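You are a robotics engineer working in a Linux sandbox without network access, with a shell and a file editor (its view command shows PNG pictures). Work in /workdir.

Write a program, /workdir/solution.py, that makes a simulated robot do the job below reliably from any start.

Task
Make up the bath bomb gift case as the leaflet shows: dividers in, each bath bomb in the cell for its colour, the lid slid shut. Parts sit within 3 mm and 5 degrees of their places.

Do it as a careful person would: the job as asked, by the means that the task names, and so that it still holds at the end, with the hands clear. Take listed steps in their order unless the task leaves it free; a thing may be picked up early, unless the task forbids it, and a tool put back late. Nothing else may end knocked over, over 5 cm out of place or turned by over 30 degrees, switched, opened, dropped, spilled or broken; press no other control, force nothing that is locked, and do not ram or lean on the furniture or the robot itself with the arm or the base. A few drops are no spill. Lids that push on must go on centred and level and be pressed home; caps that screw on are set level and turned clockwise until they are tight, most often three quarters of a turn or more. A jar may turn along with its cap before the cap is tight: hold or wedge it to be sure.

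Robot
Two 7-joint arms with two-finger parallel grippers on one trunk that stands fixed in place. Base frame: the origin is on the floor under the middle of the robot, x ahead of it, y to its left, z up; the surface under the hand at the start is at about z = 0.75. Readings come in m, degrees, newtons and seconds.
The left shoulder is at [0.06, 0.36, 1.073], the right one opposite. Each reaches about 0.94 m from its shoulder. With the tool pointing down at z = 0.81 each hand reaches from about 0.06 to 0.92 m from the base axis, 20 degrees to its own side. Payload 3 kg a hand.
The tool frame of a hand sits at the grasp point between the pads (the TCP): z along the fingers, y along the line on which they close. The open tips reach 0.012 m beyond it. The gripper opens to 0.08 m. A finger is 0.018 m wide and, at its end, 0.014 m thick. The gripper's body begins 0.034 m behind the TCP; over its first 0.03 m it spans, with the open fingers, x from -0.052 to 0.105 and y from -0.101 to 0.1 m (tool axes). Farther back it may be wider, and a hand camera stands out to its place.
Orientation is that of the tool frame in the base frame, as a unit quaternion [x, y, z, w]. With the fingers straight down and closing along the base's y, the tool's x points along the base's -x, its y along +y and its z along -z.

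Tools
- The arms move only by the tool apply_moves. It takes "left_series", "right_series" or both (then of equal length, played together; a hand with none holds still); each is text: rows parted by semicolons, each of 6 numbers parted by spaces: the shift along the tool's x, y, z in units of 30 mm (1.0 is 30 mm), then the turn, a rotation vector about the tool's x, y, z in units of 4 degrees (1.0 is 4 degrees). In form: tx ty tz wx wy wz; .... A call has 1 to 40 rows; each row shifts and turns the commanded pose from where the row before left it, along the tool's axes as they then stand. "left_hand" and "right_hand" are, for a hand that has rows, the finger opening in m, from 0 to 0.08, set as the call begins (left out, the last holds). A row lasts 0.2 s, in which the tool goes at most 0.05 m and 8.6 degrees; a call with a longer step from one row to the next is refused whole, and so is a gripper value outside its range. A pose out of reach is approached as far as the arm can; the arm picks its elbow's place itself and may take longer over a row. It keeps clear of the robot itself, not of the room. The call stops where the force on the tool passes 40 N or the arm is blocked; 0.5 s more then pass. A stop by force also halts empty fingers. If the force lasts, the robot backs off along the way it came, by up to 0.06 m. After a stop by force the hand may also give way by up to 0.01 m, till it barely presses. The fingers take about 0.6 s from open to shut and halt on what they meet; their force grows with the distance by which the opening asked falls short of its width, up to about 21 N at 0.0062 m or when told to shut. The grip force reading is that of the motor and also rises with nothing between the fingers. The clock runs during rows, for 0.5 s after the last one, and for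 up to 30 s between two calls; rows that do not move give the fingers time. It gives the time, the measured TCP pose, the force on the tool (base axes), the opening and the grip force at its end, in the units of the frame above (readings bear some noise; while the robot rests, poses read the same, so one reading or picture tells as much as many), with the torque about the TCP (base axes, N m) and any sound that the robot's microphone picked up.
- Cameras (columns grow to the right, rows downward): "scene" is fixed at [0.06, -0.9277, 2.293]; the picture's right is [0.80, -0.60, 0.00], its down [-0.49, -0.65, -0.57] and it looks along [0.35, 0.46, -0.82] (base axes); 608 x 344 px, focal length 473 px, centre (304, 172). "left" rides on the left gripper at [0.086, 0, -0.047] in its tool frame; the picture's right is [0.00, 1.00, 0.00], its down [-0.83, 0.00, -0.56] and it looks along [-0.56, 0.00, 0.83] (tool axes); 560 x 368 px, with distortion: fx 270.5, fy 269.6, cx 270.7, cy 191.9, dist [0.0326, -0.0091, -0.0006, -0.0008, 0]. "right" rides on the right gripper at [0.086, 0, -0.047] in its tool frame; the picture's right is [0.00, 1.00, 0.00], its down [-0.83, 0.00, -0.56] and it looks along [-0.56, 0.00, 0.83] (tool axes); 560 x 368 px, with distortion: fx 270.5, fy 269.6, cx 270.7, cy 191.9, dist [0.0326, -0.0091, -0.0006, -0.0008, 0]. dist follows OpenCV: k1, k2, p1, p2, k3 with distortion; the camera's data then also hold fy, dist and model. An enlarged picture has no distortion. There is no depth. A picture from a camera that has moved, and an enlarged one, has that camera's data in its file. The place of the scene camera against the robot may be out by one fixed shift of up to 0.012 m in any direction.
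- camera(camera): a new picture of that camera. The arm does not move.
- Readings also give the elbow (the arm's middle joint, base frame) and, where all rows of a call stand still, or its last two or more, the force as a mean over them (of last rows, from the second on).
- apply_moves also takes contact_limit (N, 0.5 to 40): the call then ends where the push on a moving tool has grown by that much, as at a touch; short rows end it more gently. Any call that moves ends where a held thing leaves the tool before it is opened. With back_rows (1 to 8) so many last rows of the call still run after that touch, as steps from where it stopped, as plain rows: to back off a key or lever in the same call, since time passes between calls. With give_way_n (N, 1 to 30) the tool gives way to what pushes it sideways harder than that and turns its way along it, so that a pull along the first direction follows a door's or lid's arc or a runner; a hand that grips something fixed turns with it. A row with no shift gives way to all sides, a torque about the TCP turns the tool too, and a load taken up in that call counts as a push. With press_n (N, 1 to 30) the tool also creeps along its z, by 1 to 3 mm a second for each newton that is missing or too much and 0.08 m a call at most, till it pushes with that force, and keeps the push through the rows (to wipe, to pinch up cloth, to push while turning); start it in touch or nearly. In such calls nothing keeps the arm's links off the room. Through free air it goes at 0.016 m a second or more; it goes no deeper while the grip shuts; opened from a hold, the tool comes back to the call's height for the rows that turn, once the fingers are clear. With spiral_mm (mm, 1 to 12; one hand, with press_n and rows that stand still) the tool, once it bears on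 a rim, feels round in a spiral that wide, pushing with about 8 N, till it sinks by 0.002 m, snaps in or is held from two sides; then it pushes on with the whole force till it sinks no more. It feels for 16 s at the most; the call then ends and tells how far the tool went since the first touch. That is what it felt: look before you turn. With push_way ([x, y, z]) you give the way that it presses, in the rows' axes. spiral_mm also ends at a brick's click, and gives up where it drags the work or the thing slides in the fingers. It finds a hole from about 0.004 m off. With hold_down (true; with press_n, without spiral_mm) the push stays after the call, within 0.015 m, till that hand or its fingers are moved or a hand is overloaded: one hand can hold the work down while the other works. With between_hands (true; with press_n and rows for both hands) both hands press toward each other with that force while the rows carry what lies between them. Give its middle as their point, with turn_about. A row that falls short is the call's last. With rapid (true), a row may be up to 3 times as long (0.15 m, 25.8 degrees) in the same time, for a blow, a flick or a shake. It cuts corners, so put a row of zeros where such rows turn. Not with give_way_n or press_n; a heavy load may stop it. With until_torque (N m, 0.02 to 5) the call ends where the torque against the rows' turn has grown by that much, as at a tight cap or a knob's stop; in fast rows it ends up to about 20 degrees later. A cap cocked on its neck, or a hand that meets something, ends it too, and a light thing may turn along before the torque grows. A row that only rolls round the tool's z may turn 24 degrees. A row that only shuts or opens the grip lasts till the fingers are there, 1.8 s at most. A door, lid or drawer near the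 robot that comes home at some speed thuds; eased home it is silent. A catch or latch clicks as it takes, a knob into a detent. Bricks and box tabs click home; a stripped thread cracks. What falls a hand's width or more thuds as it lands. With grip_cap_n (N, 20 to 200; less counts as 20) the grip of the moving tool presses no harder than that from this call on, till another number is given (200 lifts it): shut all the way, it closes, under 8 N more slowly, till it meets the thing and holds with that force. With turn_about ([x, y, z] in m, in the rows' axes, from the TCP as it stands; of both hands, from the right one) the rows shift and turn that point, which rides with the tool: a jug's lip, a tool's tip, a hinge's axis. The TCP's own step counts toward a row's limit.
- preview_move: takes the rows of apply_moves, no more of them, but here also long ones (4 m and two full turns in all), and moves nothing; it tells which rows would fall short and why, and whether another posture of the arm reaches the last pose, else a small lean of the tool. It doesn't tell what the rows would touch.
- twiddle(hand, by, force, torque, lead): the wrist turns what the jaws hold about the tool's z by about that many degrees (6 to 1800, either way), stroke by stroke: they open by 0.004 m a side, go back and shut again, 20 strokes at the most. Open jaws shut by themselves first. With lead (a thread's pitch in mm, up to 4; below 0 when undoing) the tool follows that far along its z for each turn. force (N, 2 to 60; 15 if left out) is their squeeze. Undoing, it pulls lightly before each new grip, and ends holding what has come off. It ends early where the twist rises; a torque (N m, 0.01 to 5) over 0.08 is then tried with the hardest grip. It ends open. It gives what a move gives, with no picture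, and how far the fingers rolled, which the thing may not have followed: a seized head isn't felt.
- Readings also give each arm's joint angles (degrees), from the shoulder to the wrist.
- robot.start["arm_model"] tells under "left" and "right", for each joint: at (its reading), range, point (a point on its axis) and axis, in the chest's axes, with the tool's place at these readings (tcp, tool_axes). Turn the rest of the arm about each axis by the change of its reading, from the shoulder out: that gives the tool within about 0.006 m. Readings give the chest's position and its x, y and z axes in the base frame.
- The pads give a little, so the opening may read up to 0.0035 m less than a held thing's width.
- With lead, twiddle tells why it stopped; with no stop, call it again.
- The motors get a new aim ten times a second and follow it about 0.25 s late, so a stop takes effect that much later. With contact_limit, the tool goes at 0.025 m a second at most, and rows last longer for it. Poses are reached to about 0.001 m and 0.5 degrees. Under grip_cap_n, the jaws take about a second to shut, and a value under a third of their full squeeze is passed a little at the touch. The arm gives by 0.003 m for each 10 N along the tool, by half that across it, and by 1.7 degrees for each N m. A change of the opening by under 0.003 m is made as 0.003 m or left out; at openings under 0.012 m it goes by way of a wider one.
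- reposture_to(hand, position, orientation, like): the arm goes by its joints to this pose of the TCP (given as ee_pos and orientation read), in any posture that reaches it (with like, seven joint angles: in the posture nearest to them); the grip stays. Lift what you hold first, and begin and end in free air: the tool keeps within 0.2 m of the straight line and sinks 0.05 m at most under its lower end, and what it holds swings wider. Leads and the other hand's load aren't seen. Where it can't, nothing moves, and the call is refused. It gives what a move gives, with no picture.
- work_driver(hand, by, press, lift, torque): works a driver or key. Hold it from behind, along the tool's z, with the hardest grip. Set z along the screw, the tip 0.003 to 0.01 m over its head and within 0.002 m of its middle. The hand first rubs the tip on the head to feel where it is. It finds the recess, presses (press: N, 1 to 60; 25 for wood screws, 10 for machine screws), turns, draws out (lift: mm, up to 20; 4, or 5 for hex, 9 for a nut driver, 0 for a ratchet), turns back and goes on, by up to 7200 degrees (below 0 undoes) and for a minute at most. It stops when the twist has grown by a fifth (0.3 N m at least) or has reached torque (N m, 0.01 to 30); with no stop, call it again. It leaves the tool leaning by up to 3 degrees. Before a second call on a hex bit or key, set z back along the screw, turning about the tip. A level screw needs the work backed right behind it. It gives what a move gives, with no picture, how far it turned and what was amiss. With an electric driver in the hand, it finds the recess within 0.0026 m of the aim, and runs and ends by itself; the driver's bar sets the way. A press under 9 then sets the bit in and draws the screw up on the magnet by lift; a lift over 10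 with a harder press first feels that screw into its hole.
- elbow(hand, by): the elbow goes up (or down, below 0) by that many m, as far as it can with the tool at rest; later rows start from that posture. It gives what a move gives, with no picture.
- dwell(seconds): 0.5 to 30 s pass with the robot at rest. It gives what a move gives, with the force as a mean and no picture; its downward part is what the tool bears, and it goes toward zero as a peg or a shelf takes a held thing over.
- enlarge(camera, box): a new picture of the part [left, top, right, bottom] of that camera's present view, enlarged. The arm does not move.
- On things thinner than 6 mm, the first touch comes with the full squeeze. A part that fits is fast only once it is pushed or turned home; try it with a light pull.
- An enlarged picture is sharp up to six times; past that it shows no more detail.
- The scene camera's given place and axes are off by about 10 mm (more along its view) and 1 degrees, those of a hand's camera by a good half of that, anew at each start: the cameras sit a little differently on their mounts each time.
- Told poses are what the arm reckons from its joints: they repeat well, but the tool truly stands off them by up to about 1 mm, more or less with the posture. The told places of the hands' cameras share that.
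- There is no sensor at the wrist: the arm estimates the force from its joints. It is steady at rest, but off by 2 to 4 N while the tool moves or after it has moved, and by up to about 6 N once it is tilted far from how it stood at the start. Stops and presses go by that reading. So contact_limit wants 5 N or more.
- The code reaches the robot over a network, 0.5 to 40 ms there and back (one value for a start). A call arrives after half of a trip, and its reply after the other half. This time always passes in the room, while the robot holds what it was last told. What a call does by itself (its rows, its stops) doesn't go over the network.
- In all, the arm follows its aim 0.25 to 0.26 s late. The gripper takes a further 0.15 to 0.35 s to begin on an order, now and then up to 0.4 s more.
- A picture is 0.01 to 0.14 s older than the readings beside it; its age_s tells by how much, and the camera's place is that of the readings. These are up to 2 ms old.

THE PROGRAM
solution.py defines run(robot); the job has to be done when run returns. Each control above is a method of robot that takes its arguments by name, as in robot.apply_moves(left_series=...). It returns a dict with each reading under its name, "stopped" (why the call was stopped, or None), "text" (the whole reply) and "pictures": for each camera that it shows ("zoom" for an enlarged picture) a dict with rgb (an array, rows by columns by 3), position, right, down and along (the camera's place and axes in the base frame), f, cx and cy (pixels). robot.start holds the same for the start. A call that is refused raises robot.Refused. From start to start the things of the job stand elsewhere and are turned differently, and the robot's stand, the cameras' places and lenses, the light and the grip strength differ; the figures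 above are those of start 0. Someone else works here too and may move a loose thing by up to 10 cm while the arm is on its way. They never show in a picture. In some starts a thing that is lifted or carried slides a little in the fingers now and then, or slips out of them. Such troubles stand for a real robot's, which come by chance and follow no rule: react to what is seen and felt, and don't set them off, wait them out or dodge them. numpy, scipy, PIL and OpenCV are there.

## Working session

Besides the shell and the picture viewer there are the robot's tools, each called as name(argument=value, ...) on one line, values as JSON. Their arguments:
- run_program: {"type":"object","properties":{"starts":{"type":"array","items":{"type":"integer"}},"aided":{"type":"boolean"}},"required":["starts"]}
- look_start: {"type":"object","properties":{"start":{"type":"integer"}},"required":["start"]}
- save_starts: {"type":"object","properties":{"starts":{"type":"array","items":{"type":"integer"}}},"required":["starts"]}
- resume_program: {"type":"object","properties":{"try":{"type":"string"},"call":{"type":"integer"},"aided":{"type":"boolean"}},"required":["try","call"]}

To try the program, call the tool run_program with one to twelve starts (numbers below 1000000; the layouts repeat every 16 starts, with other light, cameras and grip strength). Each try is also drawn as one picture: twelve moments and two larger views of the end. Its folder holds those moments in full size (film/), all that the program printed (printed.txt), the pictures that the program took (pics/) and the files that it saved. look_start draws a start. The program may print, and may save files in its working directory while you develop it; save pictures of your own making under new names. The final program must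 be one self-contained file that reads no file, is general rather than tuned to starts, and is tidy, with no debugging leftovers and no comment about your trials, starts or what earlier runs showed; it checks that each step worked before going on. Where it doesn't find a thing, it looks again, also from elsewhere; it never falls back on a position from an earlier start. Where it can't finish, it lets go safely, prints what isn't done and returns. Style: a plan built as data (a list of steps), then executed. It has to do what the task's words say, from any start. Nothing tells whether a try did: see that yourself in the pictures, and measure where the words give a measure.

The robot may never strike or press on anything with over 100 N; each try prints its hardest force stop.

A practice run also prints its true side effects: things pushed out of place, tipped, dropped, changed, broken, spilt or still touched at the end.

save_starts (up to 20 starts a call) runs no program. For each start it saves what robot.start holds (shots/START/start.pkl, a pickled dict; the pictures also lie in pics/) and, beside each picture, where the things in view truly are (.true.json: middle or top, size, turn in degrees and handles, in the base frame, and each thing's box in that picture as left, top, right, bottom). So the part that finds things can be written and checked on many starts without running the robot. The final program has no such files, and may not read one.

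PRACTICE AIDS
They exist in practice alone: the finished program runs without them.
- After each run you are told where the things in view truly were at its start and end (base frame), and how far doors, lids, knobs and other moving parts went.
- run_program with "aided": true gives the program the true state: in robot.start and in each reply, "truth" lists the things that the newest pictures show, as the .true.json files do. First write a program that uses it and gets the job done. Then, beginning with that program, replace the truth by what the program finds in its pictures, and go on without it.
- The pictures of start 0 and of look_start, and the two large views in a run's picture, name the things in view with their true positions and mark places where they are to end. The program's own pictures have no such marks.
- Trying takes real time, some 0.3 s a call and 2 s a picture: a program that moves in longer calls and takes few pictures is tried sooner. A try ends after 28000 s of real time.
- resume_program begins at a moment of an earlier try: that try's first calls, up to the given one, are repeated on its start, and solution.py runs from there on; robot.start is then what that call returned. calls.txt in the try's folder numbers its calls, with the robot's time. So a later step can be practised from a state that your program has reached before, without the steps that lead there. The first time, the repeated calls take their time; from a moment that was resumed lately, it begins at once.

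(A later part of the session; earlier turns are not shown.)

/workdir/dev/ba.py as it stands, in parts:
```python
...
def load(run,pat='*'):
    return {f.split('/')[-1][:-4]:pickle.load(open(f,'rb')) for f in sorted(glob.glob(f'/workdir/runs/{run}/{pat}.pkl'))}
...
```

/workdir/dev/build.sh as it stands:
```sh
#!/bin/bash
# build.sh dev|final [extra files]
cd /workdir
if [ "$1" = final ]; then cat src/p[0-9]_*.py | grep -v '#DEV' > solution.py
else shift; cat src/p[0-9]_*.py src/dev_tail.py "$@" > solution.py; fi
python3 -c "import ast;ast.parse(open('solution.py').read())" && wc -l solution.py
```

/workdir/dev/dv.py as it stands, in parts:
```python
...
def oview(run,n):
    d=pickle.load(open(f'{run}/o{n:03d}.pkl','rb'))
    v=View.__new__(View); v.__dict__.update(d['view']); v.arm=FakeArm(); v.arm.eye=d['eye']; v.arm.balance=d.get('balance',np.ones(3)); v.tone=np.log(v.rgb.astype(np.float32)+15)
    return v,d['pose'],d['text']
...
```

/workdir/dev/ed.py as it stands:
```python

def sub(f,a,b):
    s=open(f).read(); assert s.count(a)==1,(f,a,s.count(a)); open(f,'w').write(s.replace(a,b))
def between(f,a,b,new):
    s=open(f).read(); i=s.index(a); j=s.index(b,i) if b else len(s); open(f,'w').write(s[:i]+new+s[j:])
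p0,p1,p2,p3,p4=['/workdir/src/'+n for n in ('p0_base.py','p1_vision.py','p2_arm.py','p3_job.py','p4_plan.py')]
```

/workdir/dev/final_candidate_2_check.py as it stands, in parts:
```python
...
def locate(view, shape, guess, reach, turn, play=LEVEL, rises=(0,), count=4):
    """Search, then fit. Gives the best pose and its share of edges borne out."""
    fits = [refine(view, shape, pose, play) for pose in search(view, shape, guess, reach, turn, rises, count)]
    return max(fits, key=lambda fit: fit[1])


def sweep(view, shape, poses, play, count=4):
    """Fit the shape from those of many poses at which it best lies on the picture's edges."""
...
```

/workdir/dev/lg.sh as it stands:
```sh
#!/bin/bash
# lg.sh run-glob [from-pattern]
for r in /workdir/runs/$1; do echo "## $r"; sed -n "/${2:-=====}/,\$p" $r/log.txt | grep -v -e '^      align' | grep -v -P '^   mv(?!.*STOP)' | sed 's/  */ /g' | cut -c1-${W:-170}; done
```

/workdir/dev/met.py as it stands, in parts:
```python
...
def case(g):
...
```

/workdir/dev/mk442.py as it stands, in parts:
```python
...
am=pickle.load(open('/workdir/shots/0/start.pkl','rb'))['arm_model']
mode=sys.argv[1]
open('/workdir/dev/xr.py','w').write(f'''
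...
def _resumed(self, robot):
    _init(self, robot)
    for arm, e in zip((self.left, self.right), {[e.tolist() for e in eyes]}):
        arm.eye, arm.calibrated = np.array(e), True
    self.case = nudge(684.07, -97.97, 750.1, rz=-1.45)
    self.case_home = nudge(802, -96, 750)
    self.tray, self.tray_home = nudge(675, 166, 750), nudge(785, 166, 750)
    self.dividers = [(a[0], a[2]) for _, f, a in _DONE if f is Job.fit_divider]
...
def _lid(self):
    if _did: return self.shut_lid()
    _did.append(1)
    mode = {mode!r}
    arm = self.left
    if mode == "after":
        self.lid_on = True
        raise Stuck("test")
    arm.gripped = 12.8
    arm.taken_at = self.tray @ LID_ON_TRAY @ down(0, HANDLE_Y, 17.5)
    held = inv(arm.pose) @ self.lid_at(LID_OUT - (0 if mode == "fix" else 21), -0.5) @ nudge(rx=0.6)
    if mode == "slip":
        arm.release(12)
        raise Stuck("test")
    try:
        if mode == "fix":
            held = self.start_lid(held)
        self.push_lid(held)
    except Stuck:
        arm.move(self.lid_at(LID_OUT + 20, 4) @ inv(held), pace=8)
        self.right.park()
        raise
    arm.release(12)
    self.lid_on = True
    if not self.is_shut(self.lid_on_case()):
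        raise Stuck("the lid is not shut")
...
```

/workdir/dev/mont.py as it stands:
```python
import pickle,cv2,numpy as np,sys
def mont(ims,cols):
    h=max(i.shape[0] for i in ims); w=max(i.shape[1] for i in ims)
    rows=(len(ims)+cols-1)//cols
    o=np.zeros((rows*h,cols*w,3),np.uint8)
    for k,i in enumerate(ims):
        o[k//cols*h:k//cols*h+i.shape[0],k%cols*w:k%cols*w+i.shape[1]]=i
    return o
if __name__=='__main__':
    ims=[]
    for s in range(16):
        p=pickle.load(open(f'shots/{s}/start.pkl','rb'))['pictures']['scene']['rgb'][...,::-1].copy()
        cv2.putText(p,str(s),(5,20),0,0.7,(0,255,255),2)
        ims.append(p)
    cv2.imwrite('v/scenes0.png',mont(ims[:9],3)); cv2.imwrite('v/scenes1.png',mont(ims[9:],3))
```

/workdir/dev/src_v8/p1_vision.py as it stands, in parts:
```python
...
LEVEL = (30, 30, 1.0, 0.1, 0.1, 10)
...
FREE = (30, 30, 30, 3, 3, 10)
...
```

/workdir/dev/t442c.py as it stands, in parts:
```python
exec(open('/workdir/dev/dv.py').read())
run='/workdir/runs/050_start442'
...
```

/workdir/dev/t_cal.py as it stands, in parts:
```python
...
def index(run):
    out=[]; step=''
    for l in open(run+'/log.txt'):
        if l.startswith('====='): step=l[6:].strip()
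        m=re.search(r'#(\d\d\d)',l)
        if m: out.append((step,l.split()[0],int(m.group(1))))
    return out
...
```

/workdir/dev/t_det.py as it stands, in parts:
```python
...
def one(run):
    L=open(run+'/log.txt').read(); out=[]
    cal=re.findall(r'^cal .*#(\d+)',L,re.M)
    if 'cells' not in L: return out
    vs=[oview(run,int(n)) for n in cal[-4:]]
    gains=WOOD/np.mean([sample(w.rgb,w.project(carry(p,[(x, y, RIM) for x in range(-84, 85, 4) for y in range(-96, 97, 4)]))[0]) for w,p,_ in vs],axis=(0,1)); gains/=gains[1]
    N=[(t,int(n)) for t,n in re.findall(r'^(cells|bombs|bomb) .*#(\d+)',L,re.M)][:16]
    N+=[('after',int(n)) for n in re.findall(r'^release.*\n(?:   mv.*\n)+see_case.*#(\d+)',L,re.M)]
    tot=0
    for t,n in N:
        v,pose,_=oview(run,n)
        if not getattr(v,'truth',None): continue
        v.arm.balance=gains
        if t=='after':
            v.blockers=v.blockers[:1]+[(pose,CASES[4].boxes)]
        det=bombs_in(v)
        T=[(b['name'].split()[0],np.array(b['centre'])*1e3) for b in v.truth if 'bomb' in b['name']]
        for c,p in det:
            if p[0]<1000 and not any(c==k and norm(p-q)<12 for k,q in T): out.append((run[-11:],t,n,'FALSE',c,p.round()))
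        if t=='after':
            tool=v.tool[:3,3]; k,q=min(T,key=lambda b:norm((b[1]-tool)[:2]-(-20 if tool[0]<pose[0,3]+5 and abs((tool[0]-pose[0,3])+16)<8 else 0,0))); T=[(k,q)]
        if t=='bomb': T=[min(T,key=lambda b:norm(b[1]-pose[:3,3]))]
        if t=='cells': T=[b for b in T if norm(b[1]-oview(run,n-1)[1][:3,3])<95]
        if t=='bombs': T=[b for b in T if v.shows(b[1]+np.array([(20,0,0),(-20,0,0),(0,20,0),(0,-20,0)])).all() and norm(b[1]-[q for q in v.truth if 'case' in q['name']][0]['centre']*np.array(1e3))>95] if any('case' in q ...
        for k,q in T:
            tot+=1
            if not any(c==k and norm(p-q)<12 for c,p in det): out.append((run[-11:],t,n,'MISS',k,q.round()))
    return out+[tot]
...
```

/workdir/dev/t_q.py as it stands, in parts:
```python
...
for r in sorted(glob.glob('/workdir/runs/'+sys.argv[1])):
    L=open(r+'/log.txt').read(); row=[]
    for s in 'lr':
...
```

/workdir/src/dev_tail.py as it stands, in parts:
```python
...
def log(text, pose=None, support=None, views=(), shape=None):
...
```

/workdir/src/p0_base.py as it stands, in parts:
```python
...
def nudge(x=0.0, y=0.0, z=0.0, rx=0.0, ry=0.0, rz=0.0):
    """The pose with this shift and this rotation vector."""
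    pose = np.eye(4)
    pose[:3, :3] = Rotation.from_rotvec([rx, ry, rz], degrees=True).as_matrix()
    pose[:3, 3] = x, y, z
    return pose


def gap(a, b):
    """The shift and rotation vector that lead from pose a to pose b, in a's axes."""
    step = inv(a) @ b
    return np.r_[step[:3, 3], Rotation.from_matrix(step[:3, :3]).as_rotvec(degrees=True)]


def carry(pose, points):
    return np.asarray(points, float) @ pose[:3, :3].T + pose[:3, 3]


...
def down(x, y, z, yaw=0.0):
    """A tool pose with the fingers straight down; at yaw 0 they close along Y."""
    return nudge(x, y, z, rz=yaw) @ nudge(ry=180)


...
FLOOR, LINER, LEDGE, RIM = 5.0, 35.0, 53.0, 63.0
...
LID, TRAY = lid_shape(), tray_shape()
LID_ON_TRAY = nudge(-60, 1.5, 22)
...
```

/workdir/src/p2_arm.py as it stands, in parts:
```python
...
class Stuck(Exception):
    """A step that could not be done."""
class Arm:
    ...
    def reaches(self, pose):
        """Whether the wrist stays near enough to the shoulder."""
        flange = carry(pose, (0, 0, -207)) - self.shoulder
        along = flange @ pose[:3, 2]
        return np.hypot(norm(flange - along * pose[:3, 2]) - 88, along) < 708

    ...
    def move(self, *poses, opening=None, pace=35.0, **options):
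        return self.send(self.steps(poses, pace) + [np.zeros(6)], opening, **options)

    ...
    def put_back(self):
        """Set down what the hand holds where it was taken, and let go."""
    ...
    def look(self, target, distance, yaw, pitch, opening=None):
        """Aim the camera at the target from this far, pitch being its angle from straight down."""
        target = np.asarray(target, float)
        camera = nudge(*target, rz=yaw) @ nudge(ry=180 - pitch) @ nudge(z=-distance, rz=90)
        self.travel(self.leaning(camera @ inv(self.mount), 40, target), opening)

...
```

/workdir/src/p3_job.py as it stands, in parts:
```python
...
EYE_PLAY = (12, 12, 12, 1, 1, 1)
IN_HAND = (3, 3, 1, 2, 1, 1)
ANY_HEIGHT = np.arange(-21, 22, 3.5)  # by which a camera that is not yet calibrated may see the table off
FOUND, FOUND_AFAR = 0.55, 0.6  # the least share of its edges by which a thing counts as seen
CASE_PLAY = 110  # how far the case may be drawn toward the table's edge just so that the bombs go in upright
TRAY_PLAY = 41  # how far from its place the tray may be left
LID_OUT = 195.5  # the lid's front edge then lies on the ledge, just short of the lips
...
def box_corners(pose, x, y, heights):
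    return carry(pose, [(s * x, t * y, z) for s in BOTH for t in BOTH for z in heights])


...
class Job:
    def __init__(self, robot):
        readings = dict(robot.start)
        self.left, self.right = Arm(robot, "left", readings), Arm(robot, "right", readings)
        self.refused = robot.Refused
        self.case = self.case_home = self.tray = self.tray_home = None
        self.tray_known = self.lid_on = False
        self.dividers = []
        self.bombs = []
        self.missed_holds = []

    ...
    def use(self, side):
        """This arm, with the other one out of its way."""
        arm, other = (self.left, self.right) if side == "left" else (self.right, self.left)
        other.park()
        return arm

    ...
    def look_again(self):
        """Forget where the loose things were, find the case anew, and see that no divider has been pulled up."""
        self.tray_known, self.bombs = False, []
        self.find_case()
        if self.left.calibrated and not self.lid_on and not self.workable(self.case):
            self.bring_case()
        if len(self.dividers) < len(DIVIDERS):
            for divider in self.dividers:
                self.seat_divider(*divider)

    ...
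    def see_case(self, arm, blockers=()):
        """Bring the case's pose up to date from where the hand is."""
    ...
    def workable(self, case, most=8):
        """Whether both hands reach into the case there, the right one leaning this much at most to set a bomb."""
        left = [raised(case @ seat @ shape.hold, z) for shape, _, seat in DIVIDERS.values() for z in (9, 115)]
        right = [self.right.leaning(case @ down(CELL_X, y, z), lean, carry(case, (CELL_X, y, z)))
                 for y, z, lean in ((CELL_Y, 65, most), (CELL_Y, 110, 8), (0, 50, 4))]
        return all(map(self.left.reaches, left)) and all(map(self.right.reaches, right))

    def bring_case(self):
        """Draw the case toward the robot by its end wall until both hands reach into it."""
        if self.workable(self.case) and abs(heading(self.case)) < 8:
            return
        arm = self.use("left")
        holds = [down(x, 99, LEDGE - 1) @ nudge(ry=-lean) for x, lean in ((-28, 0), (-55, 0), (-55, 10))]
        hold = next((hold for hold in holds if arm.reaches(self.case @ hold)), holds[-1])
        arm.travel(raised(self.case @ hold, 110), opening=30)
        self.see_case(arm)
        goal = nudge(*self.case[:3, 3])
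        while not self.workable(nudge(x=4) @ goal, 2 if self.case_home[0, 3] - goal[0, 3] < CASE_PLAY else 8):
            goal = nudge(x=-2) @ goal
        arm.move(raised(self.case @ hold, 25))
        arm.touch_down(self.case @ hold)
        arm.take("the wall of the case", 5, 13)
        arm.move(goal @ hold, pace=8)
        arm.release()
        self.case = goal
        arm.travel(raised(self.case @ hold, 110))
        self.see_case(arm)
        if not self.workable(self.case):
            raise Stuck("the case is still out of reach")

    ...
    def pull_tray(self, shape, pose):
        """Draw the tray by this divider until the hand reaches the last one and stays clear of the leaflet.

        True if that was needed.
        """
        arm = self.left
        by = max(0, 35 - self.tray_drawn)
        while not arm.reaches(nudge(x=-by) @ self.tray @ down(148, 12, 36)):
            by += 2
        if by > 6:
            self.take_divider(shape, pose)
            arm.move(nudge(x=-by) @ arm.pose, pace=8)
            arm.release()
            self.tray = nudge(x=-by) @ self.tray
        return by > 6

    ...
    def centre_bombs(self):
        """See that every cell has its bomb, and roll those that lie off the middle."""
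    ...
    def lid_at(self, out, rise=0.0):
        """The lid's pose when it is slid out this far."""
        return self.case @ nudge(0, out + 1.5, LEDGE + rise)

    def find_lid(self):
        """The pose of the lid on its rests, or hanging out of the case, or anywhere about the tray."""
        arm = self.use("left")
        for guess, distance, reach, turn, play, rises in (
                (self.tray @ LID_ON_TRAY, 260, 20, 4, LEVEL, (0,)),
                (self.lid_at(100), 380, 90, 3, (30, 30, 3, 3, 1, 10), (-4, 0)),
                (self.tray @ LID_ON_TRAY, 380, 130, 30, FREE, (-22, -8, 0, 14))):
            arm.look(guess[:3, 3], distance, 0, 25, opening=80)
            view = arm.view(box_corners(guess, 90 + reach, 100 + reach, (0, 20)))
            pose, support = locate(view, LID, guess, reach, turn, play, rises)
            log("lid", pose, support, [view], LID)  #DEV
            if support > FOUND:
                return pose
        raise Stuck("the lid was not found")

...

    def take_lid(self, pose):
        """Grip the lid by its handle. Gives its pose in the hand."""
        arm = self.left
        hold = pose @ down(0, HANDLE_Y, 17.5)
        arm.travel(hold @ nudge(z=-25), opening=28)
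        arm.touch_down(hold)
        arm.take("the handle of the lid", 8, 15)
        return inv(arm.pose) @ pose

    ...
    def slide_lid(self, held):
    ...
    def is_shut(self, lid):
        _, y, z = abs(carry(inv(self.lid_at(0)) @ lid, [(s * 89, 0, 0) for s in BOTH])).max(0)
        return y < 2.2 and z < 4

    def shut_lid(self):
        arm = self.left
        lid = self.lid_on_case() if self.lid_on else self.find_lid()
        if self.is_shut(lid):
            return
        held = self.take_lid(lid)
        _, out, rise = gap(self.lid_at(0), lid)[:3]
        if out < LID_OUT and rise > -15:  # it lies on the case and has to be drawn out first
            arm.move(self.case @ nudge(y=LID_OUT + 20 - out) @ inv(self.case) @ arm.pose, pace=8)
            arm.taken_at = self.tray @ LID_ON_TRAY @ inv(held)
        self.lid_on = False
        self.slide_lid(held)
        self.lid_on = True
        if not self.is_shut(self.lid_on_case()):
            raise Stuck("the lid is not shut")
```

View /workdir/runs/056_start442/film.png

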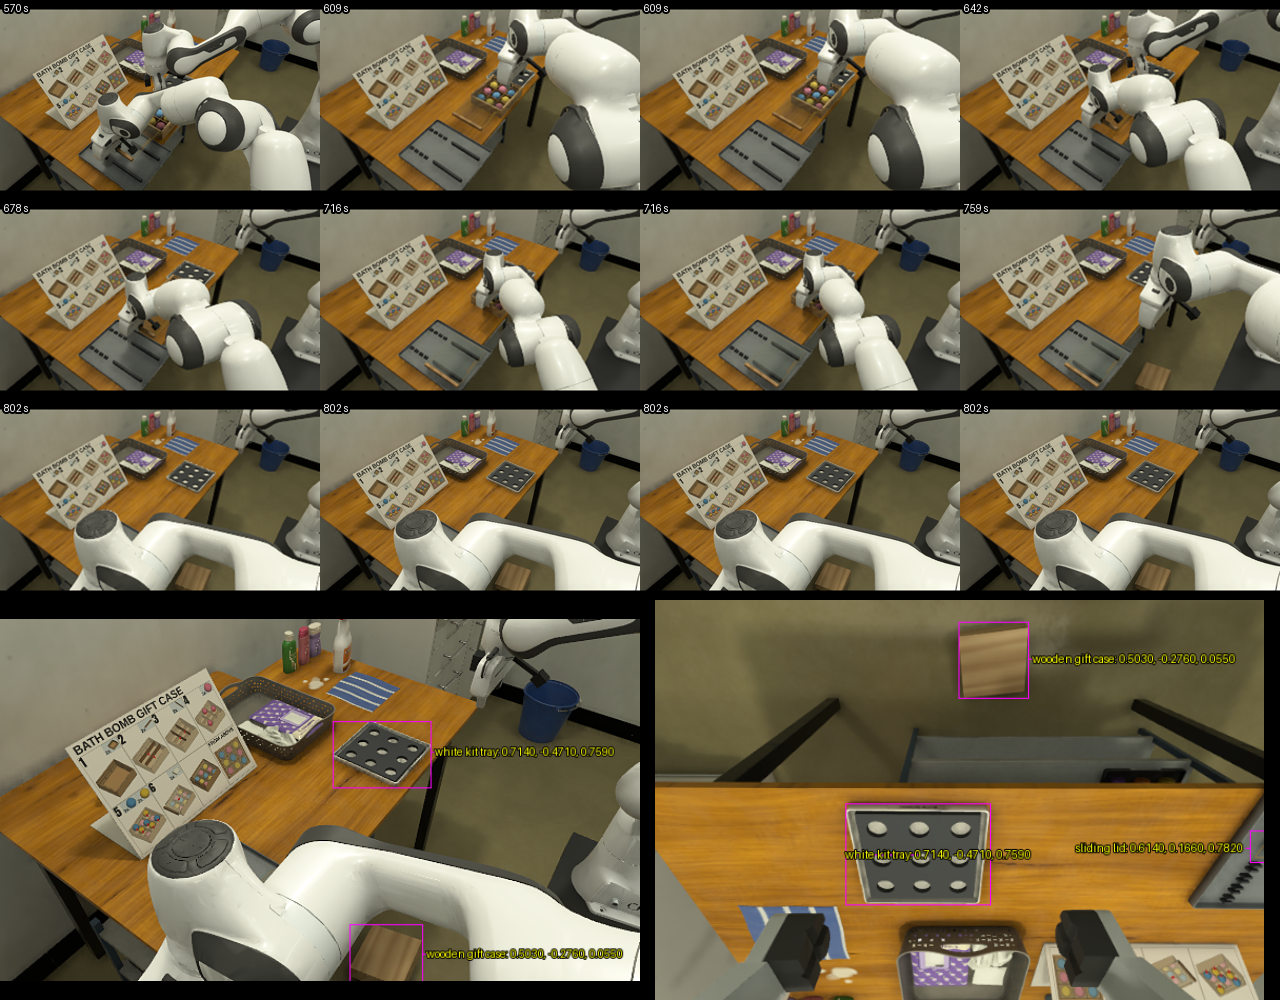

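```bash
cd /workdir; python3 - <<'EOF'
exec(open('/workdir/dev/ed.py').read())
sub(p3,'''        goal = nudge(*self.case[:3, 3])
        while not self.workable(nudge(x=4) @ goal, 2 if self.case_home[0, 3] - goal[0, 3] < CASE_PLAY else 8):
            goal = nudge(x=-2) @ goal
''','''        (x, y, z), home = self.case[:3, 3], self.case_home[:3, 3]
        y = np.clip(y, home[1] - 25, home[1] + 25)
        while home[0] - x < MOST_DRAWN and not self.workable(nudge(x + 4, y, z), 2 if home[0] - x < CASE_PLAY else 8):
            x -= 2
        goal = nudge(x, y, z)
''')
sub(p3,'''"""Draw the case toward the robot by its end wall until both hands reach into it."""''','''"""Draw the case by its end wall toward the robot, and between the trays, until both hands reach into it."""''')
sub(p3,'''CASE_PLAY = 110  # how far the case may be drawn toward the table's edge just so that the bombs go in upright
''','''MOST_DRAWN = 160  # how far the case or the tray may be drawn toward the table's edge
CASE_PLAY = 110  # how far the case is drawn just so that the bombs go in upright
''')
sub(p3,'''        while not arm.reaches(nudge(x=-by) @ self.tray @ down(148, 12, 36)):''','''        while self.tray_drawn + by < MOST_DRAWN and not arm.reaches(nudge(x=-by) @ self.tray @ down(148, 12, 36)):''')
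EOF
python3 dev/mk442.py after
```

```text
1435 solution.py
```

resume_program(try="050_start442", call=441, aided=true)

```text
start 442: the program ran to its end; ended at 810 s after 120 calls; force stops 0; side effects: none; picture: runs/057_start442/film.png
truly, at the start (base frame, m): wooden gift case middle [0.802, -0.096, 0.781], turned -92.0 degrees; long divider middle [0.869, 0.165, 0.77], turned -90.0 degrees; short divider middle [0.925, 0.165, 0.77], turned -90.0 degrees; long divider middle [0.841, 0.165, 0.77], turned -90.0 degrees; short divider middle [0.897, 0.165, 0.77], turned -90.0 degrees; pink bath bomb middle [0.648, -0.281, 0.78], turned -89.0 degrees; pink bath bomb middle [0.649, -0.347, 0.78], turned -89.0 degrees; yellow bath bomb middle [0.651, -0.413, 0.78], turned -89.0 degrees; blue bath bomb middle [0.714, -0.28, 0.78], turned -89.0 degrees; yellow bath bomb middle [0.715, -0.346, 0.78], turned -89.0 degrees; pink bath bomb middle [0.725, -0.493, 0.772], turned -154.0 degrees; blue bath bomb middle [0.78, -0.278, 0.78], turned -89.0 degrees; blue bath bomb middle [0.781, -0.344, 0.78], turned -89.0 degrees; yellow bath bomb middle [0.849, -0.512, 0.772], turned 169.0 degrees; sliding lid middle [0.725, 0.167, 0.782], turned -90.0 degrees; white kit tray middle [0.715, -0.346, 0.759], turned -89.0 degrees
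truly, at the end (base frame, m): wooden gift case middle [0.668, -0.123, 0.781], turned -91.0 degrees; long divider middle [0.639, -0.122, 0.771], turned -91.0 degrees; short divider middle [0.668, -0.091, 0.771], turned -1.0 degrees; long divider middle [0.696, -0.123, 0.771], turned -91.0 degrees; short divider middle [0.667, -0.154, 0.771], turned -1.0 degrees; pink bath bomb middle [0.725, -0.118, 0.777], turned -145.0 degrees; pink bath bomb middle [0.611, -0.054, 0.777], turned -57.0 degrees; yellow bath bomb middle [0.611, -0.117, 0.777], turned -89.0 degrees; blue bath bomb middle [0.667, -0.117, 0.777], turned -63.0 degrees; yellow bath bomb middle [0.668, -0.055, 0.777], turned -89.0 degrees; pink bath bomb middle [0.667, -0.18, 0.777], turned -155.0 degrees; blue bath bomb middle [0.725, -0.055, 0.777], turned -63.0 degrees; blue bath bomb middle [0.612, -0.18, 0.777], turned -89.0 degrees; yellow bath bomb middle [0.724, -0.18, 0.777], turned 168.0 degrees; sliding lid middle [0.668, -0.121, 0.813], turned -91.0 degrees; white kit tray middle [0.714, -0.473, 0.759], turned -91.0 degrees
slide the lid shut: test
slide the lid shut: the lid jams in its grooves
```

```bash
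cd /workdir; echo rests; grep -h "^lid \[" runs/0[345]*/log.txt | grep -o "sup [0-9.]*" | cut -d' ' -f2 | sort -n | head -14 | tr '\n' ' '; echo; echo shut; grep -h "^lid shut" runs/0[345]*/log.txt | grep -o "sup [0-9.]*" | cut -d' ' -f2 | sort -n | head -14 | tr '\n' ' '; echo
cat > dev/t_nolid.py <<'EOF'
exec(open('/workdir/dev/dv.py').read())
import re
from multiprocessing import Pool
def one(a):
    run,n=a
    v,case,text=oview(run,n); v.blockers=v.blockers[:1]
    at=lambda out,rise=0: case@nudge(0,out+1.5,LEDGE+rise)
    poses = [at(out, rise) @ nudge(x, ry=roll) for rise, roll in ((5, 3.2), (0, 0), (5, -3.2), (10, 0)) for out in range(-3, 25) for x in range(-3, 4)]
    p,s=sweep(v,LID,poses,(2,2,1,.5,.5,1))
    return round(float(s),2)
jobs=[]
for run in sorted(glob.glob('/workdir/runs/04[67]_*')):
    L=open(run+'/log.txt').read(); L=L[L.index('===== check all'):]
    jobs.append((run,int(re.findall(r'see_case.*#(\d+)',L)[0])))
cv2.setNumThreads(1)
print(sorted(Pool(2).map(one,jobs)))
EOF
python3 dev/t_nolid.py
```

```text
rests
0.41 0.42 0.76 0.76 0.76 0.80 0.83 0.84 0.87 0.88 0.90 0.90 0.90 0.90 
shut
0.51 0.54 0.75 0.80 0.80 0.81 0.82 0.86 0.86 0.86 0.86 0.86 0.86 0.87 
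[0.48, 0.51, 0.51, 0.51, 0.52, 0.52, 0.52, 0.53, 0.53, 0.54, 0.55, 0.55, 0.56, 0.57, 0.57, 0.58, 0.59, 0.59, 0.6, 0.6, 0.66, 0.69]
```

```bash
cd /workdir; python3 - <<'EOF'
exec(open('/workdir/dev/ed.py').read())
between(p3,'    def find_lid(self):','    def take_lid(self, pose):','''    def lid_near(self, guess, distance, reach, turn, play, rises):
        """The best fit of the lid near the guess, and the share of its edges borne out."""
        arm = self.use("left")
        arm.look(guess[:3, 3], distance, 0, 25, opening=80)
        view = arm.view(box_corners(guess, 90 + reach, 100 + reach, (0, 20)))
        log("lid", *locate(view, LID, guess, reach, turn, play, rises), [view], LID)  #DEV
        return locate(view, LID, guess, reach, turn, play, rises)

    def lid_on_case(self):
        """The same for a lid over the cells: in its grooves, or riding on one rail or on both."""
        arm = self.use("left")
        arm.look(carry(self.case, (0, 0, LEDGE)), 260, 0, 25, opening=80)
        view = self.see_case(arm)
        view.blockers = view.blockers[:1]
        poses = [self.lid_at(out, rise) @ nudge(x, ry=roll) for rise, roll in ((5, 3.2), (0, 0), (5, -3.2), (10, 0))
                 for out in range(-3, 25) for x in range(-3, 4)]
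        pose, support = sweep(view, LID, poses, (2, 2, 1, 0.5, 0.5, 1))  #DEV
        log("lid shut %s" % gap(self.lid_at(0), pose).round(2), pose, support, [view], LID)  #DEV
        return sweep(view, LID, poses, (2, 2, 1, 0.5, 0.5, 1))

    def find_lid(self):
        """The lid's pose: on its rests, or else over the cells, hanging out of the case or about the tray."""
        rests = self.tray @ LID_ON_TRAY
        fits = [self.lid_near(rests, 260, 20, 4, LEVEL, (0,))]
        if fits[0][1] < 0.7:
            fits += [self.lid_on_case(), self.lid_near(self.lid_at(100), 380, 90, 3, HANGING, (-4, 0)),
                     self.lid_near(rests, 380, 130, 30, FREE, (-22, -8, 0, 14))]
        pose, support = max(fits, key=lambda fit: fit[1])
        if support < FOUND_AFAR:
            raise Stuck("the lid was not found")
        return pose

''')
between(p3,'    def shut_lid(self):',None,'''    def clear_lid(self, lid):
        """Draw a lid that lies on the case out again, and lay it on its rests."""
        arm = self.left
        _, out, rise = gap(self.lid_at(0), lid)[:3]
        if out < LID_OUT and rise > -15:
            held = self.take_lid(lid)
            arm.move(self.case @ nudge(y=LID_OUT + 20 - out) @ inv(self.case) @ arm.pose, pace=8)
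            arm.taken_at = self.tray @ LID_ON_TRAY @ inv(held)
            arm.put_back()

    def shut_lid(self):
        if self.lid_taken:  # by an attempt that went wrong, and may have jolted the case and the bombs
            lid = self.find_lid()
            if self.is_shut(lid):
                return
            self.clear_lid(lid)
            self.bring_case()
            self.centre_bombs()
        held = self.take_lid(self.find_lid())
        self.lid_taken = True
        self.slide_lid(held)
        lid, support = self.lid_on_case()
        if support < FOUND or not self.is_shut(lid):
            raise Stuck("the lid is not shut")
''')
sub(p3,'self.tray_known = self.lid_on = False','self.tray_known = self.lid_taken = False')
sub(p3,'not self.lid_on and','not self.lid_taken and')
sub(p3,'IN_HAND = (3, 3, 1, 2, 1, 1)\n','IN_HAND = (3, 3, 1, 2, 1, 1)\nHANGING = (30, 30, 3, 3, 1, 10)\n')
f='/workdir/dev/mk442.py'
sub(f,'''    if mode == "after":
        self.lid_on = True
''','''    self.lid_taken = True
    if mode == "after":
''')
sub(f,'''    self.lid_on = True
    if not self.is_shut(self.lid_on_case()):''','''    if not self.is_shut(self.lid_on_case()[0]):''')
sub(f,'arm.eye, arm.calibrated = np.array(e), True','arm.eye, arm.calibrated, arm.balance = np.array(e), True, np.array({bal})')
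sub(f,'mode=sys.argv[1]','mode=sys.argv[1]; bal=pickle.load(open("/workdir/runs/055_start442/cal.pkl","rb"))["bal"][1].tolist()')
EOF
grep -n "lid_on\b" src/*.py; python3 dev/mk442.py after
```

```text
1449 solution.py
```

resume_program(try="050_start442", call=441, aided=true)

```text
start 442: the program ran to its end; ended at 780 s after 106 calls; force stops 0; side effects: none; picture: runs/058_start442/film.png
truly, at the start (base frame, m): wooden gift case middle [0.802, -0.096, 0.781], turned -92.0 degrees; long divider middle [0.869, 0.165, 0.77], turned -90.0 degrees; short divider middle [0.925, 0.165, 0.77], turned -90.0 degrees; long divider middle [0.841, 0.165, 0.77], turned -90.0 degrees; short divider middle [0.897, 0.165, 0.77], turned -90.0 degrees; pink bath bomb middle [0.648, -0.281, 0.78], turned -89.0 degrees; pink bath bomb middle [0.649, -0.347, 0.78], turned -89.0 degrees; yellow bath bomb middle [0.651, -0.413, 0.78], turned -89.0 degrees; blue bath bomb middle [0.714, -0.28, 0.78], turned -89.0 degrees; yellow bath bomb middle [0.715, -0.346, 0.78], turned -89.0 degrees; pink bath bomb middle [0.725, -0.493, 0.772], turned -154.0 degrees; blue bath bomb middle [0.78, -0.278, 0.78], turned -89.0 degrees; blue bath bomb middle [0.781, -0.344, 0.78], turned -89.0 degrees; yellow bath bomb middle [0.849, -0.512, 0.772], turned 169.0 degrees; sliding lid middle [0.725, 0.167, 0.782], turned -90.0 degrees; white kit tray middle [0.715, -0.346, 0.759], turned -89.0 degrees
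truly, at the end (base frame, m): wooden gift case middle [0.669, -0.123, 0.781], turned -91.0 degrees; long divider middle [0.64, -0.122, 0.771], turned -91.0 degrees; short divider middle [0.669, -0.091, 0.771], turned -1.0 degrees; long divider middle [0.697, -0.122, 0.771], turned -91.0 degrees; short divider middle [0.668, -0.154, 0.771], turned -1.0 degrees; pink bath bomb middle [0.726, -0.124, 0.777], turned -145.0 degrees; pink bath bomb middle [0.614, -0.059, 0.777], turned -58.0 degrees; yellow bath bomb middle [0.613, -0.122, 0.777], turned -89.0 degrees; blue bath bomb middle [0.669, -0.123, 0.777], turned -64.0 degrees; yellow bath bomb middle [0.671, -0.06, 0.777], turned -89.0 degrees; pink bath bomb middle [0.668, -0.186, 0.777], turned -154.0 degrees; blue bath bomb middle [0.727, -0.061, 0.777], turned -64.0 degrees; blue bath bomb middle [0.613, -0.185, 0.777], turned -89.0 degrees; yellow bath bomb middle [0.724, -0.186, 0.777], turned 168.0 degrees; sliding lid middle [0.668, -0.121, 0.813], turned -91.0 degrees; white kit tray middle [0.714, -0.471, 0.759], turned -91.0 degrees
slide the lid shut: test
```

```bash
cd /workdir; python3 dev/mk442.py fix
```

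```text
1449 solution.py
```

resume_program(try="050_start442", call=431, aided=true)

```text
start 442: the program ran to its end; ended at 653 s after 52 calls; force stops 0; side effects: none; picture: runs/059_start442/film.png
truly, at the start (base frame, m): wooden gift case middle [0.802, -0.096, 0.781], turned -92.0 degrees; long divider middle [0.869, 0.165, 0.77], turned -90.0 degrees; short divider middle [0.925, 0.165, 0.77], turned -90.0 degrees; long divider middle [0.841, 0.165, 0.77], turned -90.0 degrees; short divider middle [0.897, 0.165, 0.77], turned -90.0 degrees; pink bath bomb middle [0.648, -0.281, 0.78], turned -89.0 degrees; pink bath bomb middle [0.649, -0.347, 0.78], turned -89.0 degrees; yellow bath bomb middle [0.651, -0.413, 0.78], turned -89.0 degrees; blue bath bomb middle [0.714, -0.28, 0.78], turned -89.0 degrees; yellow bath bomb middle [0.715, -0.346, 0.78], turned -89.0 degrees; pink bath bomb middle [0.725, -0.493, 0.772], turned -154.0 degrees; blue bath bomb middle [0.78, -0.278, 0.78], turned -89.0 degrees; blue bath bomb middle [0.781, -0.344, 0.78], turned -89.0 degrees; yellow bath bomb middle [0.849, -0.512, 0.772], turned 169.0 degrees; sliding lid middle [0.725, 0.167, 0.782], turned -90.0 degrees; white kit tray middle [0.715, -0.346, 0.759], turned -89.0 degrees
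truly, at the end (base frame, m): wooden gift case middle [0.683, -0.098, 0.781], turned -91.0 degrees; long divider middle [0.655, -0.097, 0.771], turned -91.0 degrees; short divider middle [0.684, -0.066, 0.771], turned -2.0 degrees; long divider middle [0.712, -0.098, 0.771], turned -91.0 degrees; short divider middle [0.682, -0.129, 0.771], turned -1.0 degrees; pink bath bomb middle [0.741, -0.099, 0.777], turned -145.0 degrees; pink bath bomb middle [0.628, -0.034, 0.777], turned -59.0 degrees; yellow bath bomb middle [0.627, -0.096, 0.777], turned -91.0 degrees; blue bath bomb middle [0.683, -0.098, 0.777], turned -65.0 degrees; yellow bath bomb middle [0.685, -0.035, 0.777], turned -90.0 degrees; pink bath bomb middle [0.682, -0.161, 0.777], turned -155.0 degrees; blue bath bomb middle [0.741, -0.037, 0.777], turned -65.0 degrees; blue bath bomb middle [0.627, -0.159, 0.777], turned -90.0 degrees; yellow bath bomb middle [0.74, -0.162, 0.777], turned 167.0 degrees; sliding lid middle [0.684, -0.096, 0.813], turned -91.0 degrees; white kit tray middle [0.717, -0.342, 0.759], turned -89.0 degrees
slide the lid shut: the case is not where it was
```

```bash
cd /workdir; W=140 dev/lg.sh '059*' | head -24; python3 dev/mk442.py slip
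```

```text
## /workdir/runs/059_start442
===== slide the lid shut
 TRUTH in hand sliding lid [4.0, -93.0, 12.0] 1
see_case [683.95 -97.85 750.36] yaw -1.29 sup 0.96 #001
lid held [-0.32 -0.5 -0.2 -1.4 -0.24 -0.38] [688.25 77.11 801.1 ] yaw -1.71 sup 0.96 #002
front edge 75.2 52.5 [ 2.9 1.8 23. ]
shoved [ 0.2 -0.3 -0.4 0. -0. -0. ] [684.16 -98.14 750.01] yaw -1.31 sup 0.98 #003
 TRUTH in hand sliding lid [3.0, -93.0, 15.0] 0
shoved [ 0.2 -0.3 -0.4 0. -0. -0. ] [684.18 -98.18 749.95] yaw -1.29 sup 0.98 #004
shoved [ 0.1 -0.2 -0.3 0. -0. 0. ] [684.02 -98.1 750.02] yaw -1.27 sup 0.93 #005
shoved [ 0.2 -0.3 -0.4 0. -0. 0. ] [684.12 -98.12 749.97] yaw -1.27 sup 0.99 #006
shoved [ 0.2 -0.4 -0.4 0. -0. 0. ] [684.09 -98.24 749.99] yaw -1.27 sup 0.98 #007
shoved [ 0.2 -0.4 -0.4 0. -0. 0. ] [684.14 -98.24 749.98] yaw -1.27 sup 0.95 #008
see_case [ 684.91 -102.76 751.5 ] yaw -1.77 sup 0.54 #009
STUCK the case is not where it was
===== slide the lid shut
find_case [ 683.01 -100.41 752.01] yaw -1.55 sup 0.87 #010
lid [597.85 186.52 772.15] yaw -0.63 sup 0.42 #011
see_case [684.03 -98.24 749.91] yaw -1.55 sup 0.86 #012
lid shut [ 0.72 -0.25 -0.54 -0.04 0.17 0.03] [684.8 -96.98 802.37] yaw -1.52 sup 0.93 #013
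lid [685.19 -74.66 803.23] yaw -1.47 sup 0.64 #014
lid [599.56 194.15 759.47] yaw -0.78 sup 0.49 #015
===== push the tray back
tray [677.7 163.79 750.01] yaw -0.61 sup 0.86 #016
1449 solution.py
```

resume_program(try="050_start442", call=432, aided=true)

```text
start 442: the program ran to its end; ended at 732 s after 98 calls; force stops 0; side effects: none; picture: runs/060_start442/film.png
truly, at the start (base frame, m): wooden gift case middle [0.802, -0.096, 0.781], turned -92.0 degrees; long divider middle [0.869, 0.165, 0.77], turned -90.0 degrees; short divider middle [0.925, 0.165, 0.77], turned -90.0 degrees; long divider middle [0.841, 0.165, 0.77], turned -90.0 degrees; short divider middle [0.897, 0.165, 0.77], turned -90.0 degrees; pink bath bomb middle [0.648, -0.281, 0.78], turned -89.0 degrees; pink bath bomb middle [0.649, -0.347, 0.78], turned -89.0 degrees; yellow bath bomb middle [0.651, -0.413, 0.78], turned -89.0 degrees; blue bath bomb middle [0.714, -0.28, 0.78], turned -89.0 degrees; yellow bath bomb middle [0.715, -0.346, 0.78], turned -89.0 degrees; pink bath bomb middle [0.725, -0.493, 0.772], turned -154.0 degrees; blue bath bomb middle [0.78, -0.278, 0.78], turned -89.0 degrees; blue bath bomb middle [0.781, -0.344, 0.78], turned -89.0 degrees; yellow bath bomb middle [0.849, -0.512, 0.772], turned 169.0 degrees; sliding lid middle [0.725, 0.167, 0.782], turned -90.0 degrees; white kit tray middle [0.715, -0.346, 0.759], turned -89.0 degrees
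truly, at the end (base frame, m): wooden gift case middle [0.684, -0.095, 0.781], turned -90.0 degrees; long divider middle [0.656, -0.096, 0.771], turned -90.0 degrees; short divider middle [0.684, -0.064, 0.771], turned 0.0 degrees; long divider middle [0.712, -0.095, 0.771], turned -90.0 degrees; short divider middle [0.684, -0.126, 0.771], turned 0.0 degrees; pink bath bomb middle [0.741, -0.093, 0.777], turned -144.0 degrees; pink bath bomb middle [0.627, -0.032, 0.777], turned -58.0 degrees; yellow bath bomb middle [0.628, -0.095, 0.777], turned -89.0 degrees; blue bath bomb middle [0.684, -0.094, 0.777], turned -63.0 degrees; yellow bath bomb middle [0.684, -0.031, 0.777], turned -88.0 degrees; pink bath bomb middle [0.685, -0.156, 0.777], turned -154.0 degrees; blue bath bomb middle [0.741, -0.031, 0.777], turned -63.0 degrees; blue bath bomb middle [0.628, -0.158, 0.777], turned -88.0 degrees; yellow bath bomb middle [0.742, -0.157, 0.777], turned 169.0 degrees; sliding lid middle [0.684, -0.093, 0.813], turned -90.0 degrees; white kit tray middle [0.717, -0.342, 0.759], turned -89.0 degrees
slide the lid shut: test
```

```bash
cd /workdir; W=140 dev/lg.sh '060*' | head -60
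```

```text
## /workdir/runs/060_start442
===== slide the lid shut
STUCK test
===== slide the lid shut
find_case [ 684.03 -100.33 751.67] yaw -1.74 sup 0.97 #001
lid [598.1 186.73 772.06] yaw -0.60 sup 0.42 #002
see_case [684.24 -98.33 750.1 ] yaw -1.73 sup 0.97 #003
lid shut [-0.55 -2.86 9.7 0. -0.19 0.09] [683.69 -99.65 812.8 ] yaw -1.65 sup 0.50 #004
lid [690.85 76.22 797.99] yaw -1.86 sup 0.87 #005
lid [698.94 75.38 785.28] yaw -1.92 sup 0.61 #006
 TRUTH in hand sliding lid [4.0, -95.0, 7.0] 0
see_case [684.78 -94.21 750.32] yaw 0.34 sup 0.97 #007
cells [('p', (1, 0)), ('p', (0, -1)), ('p', (-1, 1)), ('b', (0, 0)), ('b', (-1, -1)), ('b', (1, 1)), ('y', (0, 1)), ('y', (-1, 0)), ('y', (1
offsets [[0.6, 1.4], [0.2, 0.5], [0.2, 1.3], [-0.1, 1.1], [0.3, 0.6], [2.0, 1.2], [0.6, 0.9], [0.6, 1.8], [1.2, 0.1]]
see_case [684.77 -94.21 749.78] yaw 0.37 sup 0.99 #009
cells [('p', (0, -1)), ('p', (1, 0)), ('p', (-1, 1)), ('b', (-1, -1)), ('b', (0, 0)), ('b', (1, 1)), ('y', (0, 1)), ('y', (-1, 0)), ('y', (1
offsets [[0.6, 1.4], [0.2, 0.5], [0.2, 1.3], [-0.0, 1.0], [0.1, 0.5], [-0.4, -0.2], [0.5, 0.8], [0.1, 0.3], [1.2, 0.1]]
lid [615.01 166.93 772.35] yaw -0.28 sup 0.98 #011
 TRUTH in hand sliding lid [2.0, -95.0, 8.0] 0
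see_case [685.3 -94.15 750.48] yaw 0.36 sup 0.97 #012
lid held [-1.36 -0.18 -1.27 0.03 -0.07 -0.12] [681.98 102.74 832.07] yaw 0.05 sup 0.97 #013
see_case [685.01 -94.23 750.14] yaw 0.42 sup 0.96 #014
lid held [ 0.07 0.46 -0.18 -0.1 -0.07 0.05] [684.06 103.3 817.8 ] yaw 0.56 sup 0.96 #015
see_case [685.02 -94.18 750.05] yaw 0.41 sup 0.97 #016
lid held [-0.34 0.21 -0.13 -0.33 -0.14 -0.16] [683.92 81.28 802.35] yaw 0.18 sup 0.94 #017
front edge 75.4 51.9 [ 1.3 0. 19.3]
shoved [ 0.2 -0.2 0.1 -0.1 -0. -0. ] [685.17 -94.38 750.15] yaw 0.38 sup 0.98 #018
shoved [ 0. -0.1 0.1 -0.1 -0. -0. ] [685.04 -94.26 750.15] yaw 0.41 sup 0.98 #019
shoved [-0.1 -0.5 0.1 -0.1 -0. 0.1] [684.93 -94.72 750.18] yaw 0.48 sup 0.98 #020
shoved [-0.2 -0.6 0.1 -0.1 -0. 0.1] [684.84 -94.79 750.14] yaw 0.51 sup 0.99 #021
shoved [-0.2 -0.7 0.1 -0.1 -0. 0.1] [684.86 -94.87 750.1 ] yaw 0.51 sup 0.98 #022
shoved [-0.2 -0.7 -0. -0.1 -0. 0.1] [684.87 -94.91 750.02] yaw 0.50 sup 0.96 #023
see_case [685.16 -95.31 749.85] yaw 0.23 sup 0.87 #024
lid shut [ 0.78 -0.18 -0.45 -0.1 0.21 0. ] [685.92 -94.03 802.4 ] yaw 0.23 sup 0.96 #025
===== push the tray back
tray [677. 163.8 750.01] yaw -0.52 sup 0.95 #026
tray [677.34 163.8 750.01] yaw -0.66 sup 0.98 #027
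tray [775.78 160.3 750.01] yaw -1.51 sup 0.98 #028
tray [775.46 160.04 750. ] yaw -1.56 sup 0.98 #029
===== let go
===== take the hands clear
END wooden gift case [ 0. 0. 31.] -90.0 0
END long divider [-28. -1. 21.] -90.0 0
END short divider [ 0. 31. 21.] 0.0 1
END long divider [28. 0. 21.] -90.0 0
END short divider [ 0. -31. 21.] 0.0 0
END pink bath bomb [57. 2. 27.] -144.0 3
END pink bath bomb [-57. 63. 27.] -58.0 3
END yellow bath bomb [-56. 0. 27.] -89.0 2
END blue bath bomb [ 0. 1. 27.] -63.0 4
END yellow bath bomb [ 0. 64. 27.] -88.0 3
END pink bath bomb [ 1. -61. 27.] -154.0 5
END blue bath bomb [57. 64. 27.] -63.0 2
END blue bath bomb [-56. -63. 27.] -88.0 6
END yellow bath bomb [ 58. -62. 27.] 169.0 4
END sliding lid [ 0. 2. 63.] -90.0 0
END white kit tray [ 33. -247. 9.] -89.0 0
end
```

```bash
cd /workdir; cp -r src dev/src_v9; dev/build.sh dev
```

```text
1403 solution.py
```

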